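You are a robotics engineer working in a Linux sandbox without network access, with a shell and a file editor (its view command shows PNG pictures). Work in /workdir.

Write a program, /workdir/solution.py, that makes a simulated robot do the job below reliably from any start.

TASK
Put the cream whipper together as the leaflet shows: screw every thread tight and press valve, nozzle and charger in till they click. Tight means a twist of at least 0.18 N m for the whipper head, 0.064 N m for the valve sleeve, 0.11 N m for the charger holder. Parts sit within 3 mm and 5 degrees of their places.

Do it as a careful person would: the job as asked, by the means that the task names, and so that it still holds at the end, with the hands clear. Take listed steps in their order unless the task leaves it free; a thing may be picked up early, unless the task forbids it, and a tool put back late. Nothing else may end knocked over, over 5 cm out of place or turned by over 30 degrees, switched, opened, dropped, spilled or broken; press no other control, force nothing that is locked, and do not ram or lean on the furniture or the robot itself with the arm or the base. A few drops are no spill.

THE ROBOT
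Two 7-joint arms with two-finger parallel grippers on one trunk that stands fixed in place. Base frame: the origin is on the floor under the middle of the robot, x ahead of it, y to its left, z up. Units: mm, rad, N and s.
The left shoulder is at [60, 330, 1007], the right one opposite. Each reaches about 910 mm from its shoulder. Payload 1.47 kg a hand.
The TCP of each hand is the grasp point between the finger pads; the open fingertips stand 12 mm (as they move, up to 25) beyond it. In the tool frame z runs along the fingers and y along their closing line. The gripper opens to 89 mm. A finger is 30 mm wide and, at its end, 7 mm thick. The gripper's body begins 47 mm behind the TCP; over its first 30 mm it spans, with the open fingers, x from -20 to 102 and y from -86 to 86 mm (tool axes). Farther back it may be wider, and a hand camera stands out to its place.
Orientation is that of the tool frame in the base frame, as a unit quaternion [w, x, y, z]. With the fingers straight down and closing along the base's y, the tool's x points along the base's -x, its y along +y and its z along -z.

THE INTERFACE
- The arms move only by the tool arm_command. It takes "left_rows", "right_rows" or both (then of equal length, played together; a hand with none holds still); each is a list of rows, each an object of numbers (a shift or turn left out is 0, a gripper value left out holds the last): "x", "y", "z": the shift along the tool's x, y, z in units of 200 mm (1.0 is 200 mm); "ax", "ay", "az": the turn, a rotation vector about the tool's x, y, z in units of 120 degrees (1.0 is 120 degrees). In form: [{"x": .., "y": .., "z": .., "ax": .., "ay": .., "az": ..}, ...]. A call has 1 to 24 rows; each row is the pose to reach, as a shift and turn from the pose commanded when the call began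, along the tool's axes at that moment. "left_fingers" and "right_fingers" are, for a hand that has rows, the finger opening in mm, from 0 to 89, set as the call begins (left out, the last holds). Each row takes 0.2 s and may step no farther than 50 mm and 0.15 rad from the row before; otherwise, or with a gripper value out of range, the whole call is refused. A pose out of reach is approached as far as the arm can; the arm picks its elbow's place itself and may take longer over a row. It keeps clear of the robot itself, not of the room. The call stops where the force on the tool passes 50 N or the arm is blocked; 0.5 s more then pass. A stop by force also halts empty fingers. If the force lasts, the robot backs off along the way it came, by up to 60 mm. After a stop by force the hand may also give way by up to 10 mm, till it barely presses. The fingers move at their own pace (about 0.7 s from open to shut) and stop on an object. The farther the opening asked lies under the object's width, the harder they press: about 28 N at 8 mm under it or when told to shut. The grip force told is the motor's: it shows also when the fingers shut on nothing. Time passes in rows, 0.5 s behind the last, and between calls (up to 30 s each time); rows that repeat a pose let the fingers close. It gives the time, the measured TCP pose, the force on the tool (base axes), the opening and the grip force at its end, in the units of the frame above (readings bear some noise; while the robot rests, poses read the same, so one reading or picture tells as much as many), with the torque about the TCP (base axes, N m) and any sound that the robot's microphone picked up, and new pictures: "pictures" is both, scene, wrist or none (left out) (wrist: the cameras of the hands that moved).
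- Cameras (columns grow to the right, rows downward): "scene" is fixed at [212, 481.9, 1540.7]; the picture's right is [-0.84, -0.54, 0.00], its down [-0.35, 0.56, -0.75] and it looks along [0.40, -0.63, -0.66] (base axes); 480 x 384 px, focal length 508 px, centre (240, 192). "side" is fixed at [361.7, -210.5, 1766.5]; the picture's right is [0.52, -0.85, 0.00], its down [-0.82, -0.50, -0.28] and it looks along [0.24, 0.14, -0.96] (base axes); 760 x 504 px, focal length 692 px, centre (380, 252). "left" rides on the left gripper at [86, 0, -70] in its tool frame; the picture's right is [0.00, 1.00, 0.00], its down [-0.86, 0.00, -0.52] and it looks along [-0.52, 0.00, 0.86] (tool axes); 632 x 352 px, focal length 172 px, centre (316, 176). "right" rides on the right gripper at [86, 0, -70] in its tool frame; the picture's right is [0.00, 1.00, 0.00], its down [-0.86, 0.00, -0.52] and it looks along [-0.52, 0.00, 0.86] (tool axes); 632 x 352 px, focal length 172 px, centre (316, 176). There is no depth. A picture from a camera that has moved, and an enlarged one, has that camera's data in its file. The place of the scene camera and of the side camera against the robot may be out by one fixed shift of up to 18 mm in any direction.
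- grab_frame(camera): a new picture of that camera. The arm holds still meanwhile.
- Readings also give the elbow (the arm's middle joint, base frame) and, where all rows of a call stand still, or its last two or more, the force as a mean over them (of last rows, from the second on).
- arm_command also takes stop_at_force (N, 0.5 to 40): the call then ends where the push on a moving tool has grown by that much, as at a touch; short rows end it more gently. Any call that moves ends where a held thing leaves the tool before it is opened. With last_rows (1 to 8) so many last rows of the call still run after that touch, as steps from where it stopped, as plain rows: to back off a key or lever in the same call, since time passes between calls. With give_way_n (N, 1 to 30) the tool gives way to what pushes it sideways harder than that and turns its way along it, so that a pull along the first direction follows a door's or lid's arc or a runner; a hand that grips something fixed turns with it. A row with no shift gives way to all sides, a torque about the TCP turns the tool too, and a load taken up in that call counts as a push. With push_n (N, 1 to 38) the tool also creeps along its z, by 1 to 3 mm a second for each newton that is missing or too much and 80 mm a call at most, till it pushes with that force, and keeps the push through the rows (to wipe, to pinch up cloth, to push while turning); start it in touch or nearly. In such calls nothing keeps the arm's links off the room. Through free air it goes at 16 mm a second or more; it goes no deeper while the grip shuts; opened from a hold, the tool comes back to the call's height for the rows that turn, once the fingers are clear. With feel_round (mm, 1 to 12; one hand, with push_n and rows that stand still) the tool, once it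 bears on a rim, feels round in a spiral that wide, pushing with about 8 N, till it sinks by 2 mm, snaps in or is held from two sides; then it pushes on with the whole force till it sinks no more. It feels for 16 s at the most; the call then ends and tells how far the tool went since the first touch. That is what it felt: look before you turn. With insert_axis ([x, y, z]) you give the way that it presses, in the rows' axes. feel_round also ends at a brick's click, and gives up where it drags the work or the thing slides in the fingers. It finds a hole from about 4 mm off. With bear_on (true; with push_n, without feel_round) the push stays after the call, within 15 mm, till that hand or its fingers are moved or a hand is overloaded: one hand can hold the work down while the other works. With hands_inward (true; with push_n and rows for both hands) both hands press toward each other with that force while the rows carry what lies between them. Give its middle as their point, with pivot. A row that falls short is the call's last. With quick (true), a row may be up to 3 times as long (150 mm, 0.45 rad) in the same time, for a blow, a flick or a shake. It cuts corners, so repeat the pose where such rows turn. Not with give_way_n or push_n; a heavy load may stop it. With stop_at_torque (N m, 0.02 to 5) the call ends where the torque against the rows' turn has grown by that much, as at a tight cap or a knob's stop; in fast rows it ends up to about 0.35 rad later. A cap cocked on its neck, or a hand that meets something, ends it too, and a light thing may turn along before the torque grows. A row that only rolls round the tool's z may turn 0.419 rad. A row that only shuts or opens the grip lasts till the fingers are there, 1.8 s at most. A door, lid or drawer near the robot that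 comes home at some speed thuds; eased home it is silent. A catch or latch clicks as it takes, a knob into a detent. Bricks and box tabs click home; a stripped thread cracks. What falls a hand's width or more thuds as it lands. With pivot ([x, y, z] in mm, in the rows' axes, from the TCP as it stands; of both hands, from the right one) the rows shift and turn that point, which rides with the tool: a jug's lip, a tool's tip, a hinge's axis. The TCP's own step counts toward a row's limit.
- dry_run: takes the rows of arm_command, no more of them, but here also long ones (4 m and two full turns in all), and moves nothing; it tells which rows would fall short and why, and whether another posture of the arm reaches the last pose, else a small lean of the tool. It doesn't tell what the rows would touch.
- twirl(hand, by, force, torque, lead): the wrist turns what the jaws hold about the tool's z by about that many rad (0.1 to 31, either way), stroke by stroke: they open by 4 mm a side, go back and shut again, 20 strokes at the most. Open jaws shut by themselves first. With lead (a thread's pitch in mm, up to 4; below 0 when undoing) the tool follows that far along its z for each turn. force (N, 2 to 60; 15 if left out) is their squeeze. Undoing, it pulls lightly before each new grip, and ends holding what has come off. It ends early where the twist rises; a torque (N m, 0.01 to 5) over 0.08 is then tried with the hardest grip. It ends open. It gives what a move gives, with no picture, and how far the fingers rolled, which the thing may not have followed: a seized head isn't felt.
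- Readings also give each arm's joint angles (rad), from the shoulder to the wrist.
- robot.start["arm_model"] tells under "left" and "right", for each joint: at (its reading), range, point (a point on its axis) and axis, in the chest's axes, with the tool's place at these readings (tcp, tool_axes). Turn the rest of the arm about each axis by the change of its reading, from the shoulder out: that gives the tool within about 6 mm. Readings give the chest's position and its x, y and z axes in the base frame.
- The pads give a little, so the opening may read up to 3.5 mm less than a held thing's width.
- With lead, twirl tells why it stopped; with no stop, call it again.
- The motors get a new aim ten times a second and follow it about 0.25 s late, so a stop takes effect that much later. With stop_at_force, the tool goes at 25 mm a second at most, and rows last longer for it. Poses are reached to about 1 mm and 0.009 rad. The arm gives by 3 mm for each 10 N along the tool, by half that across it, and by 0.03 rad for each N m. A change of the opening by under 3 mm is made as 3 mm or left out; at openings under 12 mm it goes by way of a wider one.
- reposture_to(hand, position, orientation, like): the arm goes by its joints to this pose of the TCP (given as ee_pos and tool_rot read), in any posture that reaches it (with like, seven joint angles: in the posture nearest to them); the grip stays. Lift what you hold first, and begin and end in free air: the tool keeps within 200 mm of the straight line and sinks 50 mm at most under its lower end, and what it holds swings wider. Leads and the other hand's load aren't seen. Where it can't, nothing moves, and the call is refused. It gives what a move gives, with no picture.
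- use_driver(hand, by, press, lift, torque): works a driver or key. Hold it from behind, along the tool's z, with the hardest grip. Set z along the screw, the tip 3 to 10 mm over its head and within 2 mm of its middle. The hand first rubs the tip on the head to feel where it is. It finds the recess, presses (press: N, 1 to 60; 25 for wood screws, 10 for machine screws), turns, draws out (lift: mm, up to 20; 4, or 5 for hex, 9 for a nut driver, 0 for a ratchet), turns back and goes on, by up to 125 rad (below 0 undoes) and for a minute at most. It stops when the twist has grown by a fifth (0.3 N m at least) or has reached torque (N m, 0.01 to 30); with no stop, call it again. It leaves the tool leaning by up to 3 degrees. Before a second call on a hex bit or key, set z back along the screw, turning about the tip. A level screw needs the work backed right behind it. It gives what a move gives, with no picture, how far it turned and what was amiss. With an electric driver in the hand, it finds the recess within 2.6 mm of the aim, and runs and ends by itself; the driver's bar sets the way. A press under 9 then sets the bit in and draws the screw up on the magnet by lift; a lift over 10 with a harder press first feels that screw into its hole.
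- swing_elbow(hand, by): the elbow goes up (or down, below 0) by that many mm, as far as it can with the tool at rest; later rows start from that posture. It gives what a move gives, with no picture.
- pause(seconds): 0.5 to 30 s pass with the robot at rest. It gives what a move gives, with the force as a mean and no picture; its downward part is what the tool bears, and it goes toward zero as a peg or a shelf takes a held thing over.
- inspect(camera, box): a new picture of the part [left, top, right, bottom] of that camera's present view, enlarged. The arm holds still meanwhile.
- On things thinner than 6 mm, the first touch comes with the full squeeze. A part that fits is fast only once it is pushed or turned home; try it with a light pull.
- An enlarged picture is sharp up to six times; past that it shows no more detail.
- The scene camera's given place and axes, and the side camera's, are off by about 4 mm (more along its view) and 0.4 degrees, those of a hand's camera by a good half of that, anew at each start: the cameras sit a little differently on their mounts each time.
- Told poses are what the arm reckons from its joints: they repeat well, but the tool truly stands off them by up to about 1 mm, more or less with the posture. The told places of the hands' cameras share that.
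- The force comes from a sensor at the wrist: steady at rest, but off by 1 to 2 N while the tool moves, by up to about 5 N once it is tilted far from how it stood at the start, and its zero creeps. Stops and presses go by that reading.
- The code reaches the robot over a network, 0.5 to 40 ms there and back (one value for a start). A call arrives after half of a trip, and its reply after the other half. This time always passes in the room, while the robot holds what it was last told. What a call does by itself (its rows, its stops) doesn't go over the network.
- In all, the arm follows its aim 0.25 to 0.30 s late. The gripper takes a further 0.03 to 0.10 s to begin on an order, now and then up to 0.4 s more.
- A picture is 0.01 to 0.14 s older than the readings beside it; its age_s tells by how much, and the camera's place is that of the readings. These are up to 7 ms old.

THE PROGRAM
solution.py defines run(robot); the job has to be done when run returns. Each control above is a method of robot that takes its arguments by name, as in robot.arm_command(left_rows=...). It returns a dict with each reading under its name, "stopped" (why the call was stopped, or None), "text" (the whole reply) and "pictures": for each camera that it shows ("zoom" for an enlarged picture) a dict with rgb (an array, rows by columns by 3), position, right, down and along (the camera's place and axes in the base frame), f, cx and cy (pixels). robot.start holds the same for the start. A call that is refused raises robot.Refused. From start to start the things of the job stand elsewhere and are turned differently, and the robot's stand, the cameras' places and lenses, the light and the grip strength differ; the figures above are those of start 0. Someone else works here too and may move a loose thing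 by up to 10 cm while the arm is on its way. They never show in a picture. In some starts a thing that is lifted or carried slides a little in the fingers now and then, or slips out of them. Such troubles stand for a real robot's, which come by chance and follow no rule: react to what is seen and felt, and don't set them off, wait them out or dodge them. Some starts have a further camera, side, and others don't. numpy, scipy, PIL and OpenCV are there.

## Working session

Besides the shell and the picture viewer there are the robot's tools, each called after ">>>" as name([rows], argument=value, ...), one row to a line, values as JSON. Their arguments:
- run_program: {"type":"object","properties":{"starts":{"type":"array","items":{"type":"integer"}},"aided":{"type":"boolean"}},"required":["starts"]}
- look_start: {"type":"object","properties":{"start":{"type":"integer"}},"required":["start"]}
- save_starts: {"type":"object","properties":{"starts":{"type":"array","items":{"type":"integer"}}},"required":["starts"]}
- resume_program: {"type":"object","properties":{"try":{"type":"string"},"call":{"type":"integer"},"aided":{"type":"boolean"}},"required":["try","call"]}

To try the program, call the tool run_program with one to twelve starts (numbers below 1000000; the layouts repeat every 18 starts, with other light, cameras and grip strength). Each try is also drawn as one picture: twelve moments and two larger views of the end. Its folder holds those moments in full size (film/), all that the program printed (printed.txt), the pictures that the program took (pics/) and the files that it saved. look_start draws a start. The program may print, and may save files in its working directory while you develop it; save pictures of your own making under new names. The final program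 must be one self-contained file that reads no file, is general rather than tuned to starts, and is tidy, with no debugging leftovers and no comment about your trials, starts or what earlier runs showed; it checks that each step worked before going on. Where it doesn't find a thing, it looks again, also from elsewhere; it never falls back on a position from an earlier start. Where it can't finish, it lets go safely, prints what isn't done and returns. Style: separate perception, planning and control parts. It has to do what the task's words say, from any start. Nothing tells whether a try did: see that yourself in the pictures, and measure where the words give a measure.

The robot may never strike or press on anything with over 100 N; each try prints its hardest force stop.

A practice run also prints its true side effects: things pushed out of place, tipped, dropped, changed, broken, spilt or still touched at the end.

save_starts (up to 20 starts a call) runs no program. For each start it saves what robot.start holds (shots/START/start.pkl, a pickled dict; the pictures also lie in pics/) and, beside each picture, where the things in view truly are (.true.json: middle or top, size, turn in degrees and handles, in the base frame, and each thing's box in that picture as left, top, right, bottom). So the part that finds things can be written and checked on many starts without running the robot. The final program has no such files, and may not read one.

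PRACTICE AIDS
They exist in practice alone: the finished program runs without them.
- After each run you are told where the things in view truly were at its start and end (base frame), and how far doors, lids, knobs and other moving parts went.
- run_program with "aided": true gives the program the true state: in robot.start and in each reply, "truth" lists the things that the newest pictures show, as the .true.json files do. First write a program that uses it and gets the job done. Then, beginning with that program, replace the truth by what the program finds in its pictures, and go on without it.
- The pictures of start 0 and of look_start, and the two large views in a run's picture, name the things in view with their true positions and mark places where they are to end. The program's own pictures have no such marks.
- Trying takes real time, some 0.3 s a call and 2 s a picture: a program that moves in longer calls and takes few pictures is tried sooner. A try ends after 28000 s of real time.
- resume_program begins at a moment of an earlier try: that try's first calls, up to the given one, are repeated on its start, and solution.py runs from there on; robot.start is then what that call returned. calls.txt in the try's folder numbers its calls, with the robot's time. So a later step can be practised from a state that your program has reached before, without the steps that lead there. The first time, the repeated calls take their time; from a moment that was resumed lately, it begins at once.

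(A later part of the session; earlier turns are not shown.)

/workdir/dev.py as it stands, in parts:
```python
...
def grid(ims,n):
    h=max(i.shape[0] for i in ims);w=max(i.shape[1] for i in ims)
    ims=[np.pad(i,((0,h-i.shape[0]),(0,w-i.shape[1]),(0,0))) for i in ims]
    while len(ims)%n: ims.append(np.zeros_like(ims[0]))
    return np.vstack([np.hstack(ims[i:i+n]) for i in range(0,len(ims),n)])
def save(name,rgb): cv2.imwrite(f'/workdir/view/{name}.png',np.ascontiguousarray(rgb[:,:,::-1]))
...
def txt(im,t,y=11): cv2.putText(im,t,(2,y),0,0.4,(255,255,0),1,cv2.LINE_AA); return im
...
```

```bash
cd /workdir && cmp solution.py runs/074_start523/solution.py && cmp solution.py runs/072_start500/solution.py && echo "same file"; 
echo slips $(cat runs/07[24]_*/printed.txt | grep -c -E "left the tool|slipped out") tries $(grep -l -E "left the tool|slipped out" runs/07[24]_*/printed.txt | wc -l)
cat runs/07[24]_*/printed.txt | grep Setback | sed -E 's/row [0-9]+ \(.*hand\)//; s/(valve|sleeve|nozzle|charger|holder|seal|head)/X/' | sort | uniq -c | sort -rn
cat > t.py <<'EOF'
from dev import *
ims=[]
for d in sorted(glob.glob('runs/074_*')):
    im=cv2.imread(sorted(glob.glob(d+'/film/*.png'))[-1])[:,:,::-1]
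    ims.append(txt(np.ascontiguousarray(cv2.resize(im,(400,320),interpolation=cv2.INTER_AREA)),d[-3:]))
save('a',grid(ims,4))
ims=[]
for d in sorted(glob.glob('runs/074_*')):
    f=sorted(glob.glob(d+'/pics/*_zoom.png'),key=lambda f:int(f.split('/')[-1].split('_')[0]))[-1]
    ims.append(txt(np.ascontiguousarray(cv2.resize(cv2.imread(f)[:,:,::-1],(400,223),interpolation=cv2.INTER_AREA)),d[-3:]+' '+f.split('/')[-1]))
save('b',grid(ims,4))
EOF
python t.py
```

```text
same file
slips 34 tries 14
     32 Setback: stopped in : the held thing left the tool.
     17 Setback: not found: X.
      6 Setback: the X has moved.
      4 Setback: the fingers did not close on the X.
      3 Setback: the hand fell short of its goal.
      3 Setback: the X is not where it was.
      2 Setback: the X has slipped out of the fingers.
      1 Setback: the fingers met something on their way to the X.
      1 Setback: the bottle has moved.
      1 Setback: the X does not show well in the hand.
      1 Setback: the X did not go onto its seat.
      1 Setback: the X cannot be fitted as it is held.
```

View /workdir/view/a.png

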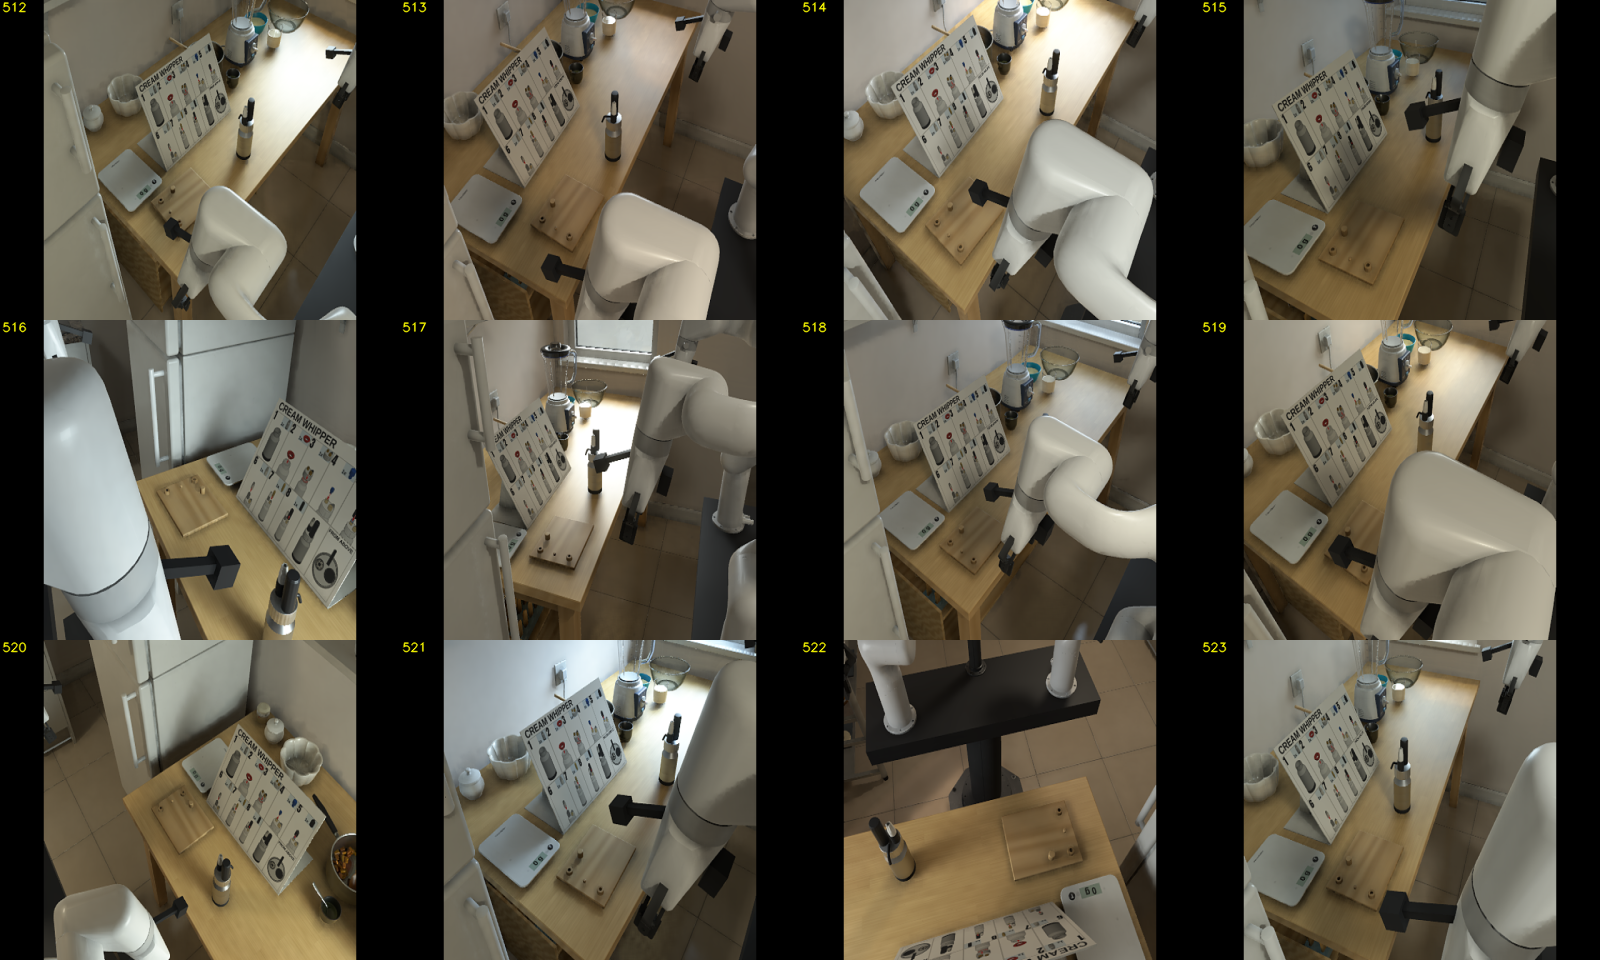

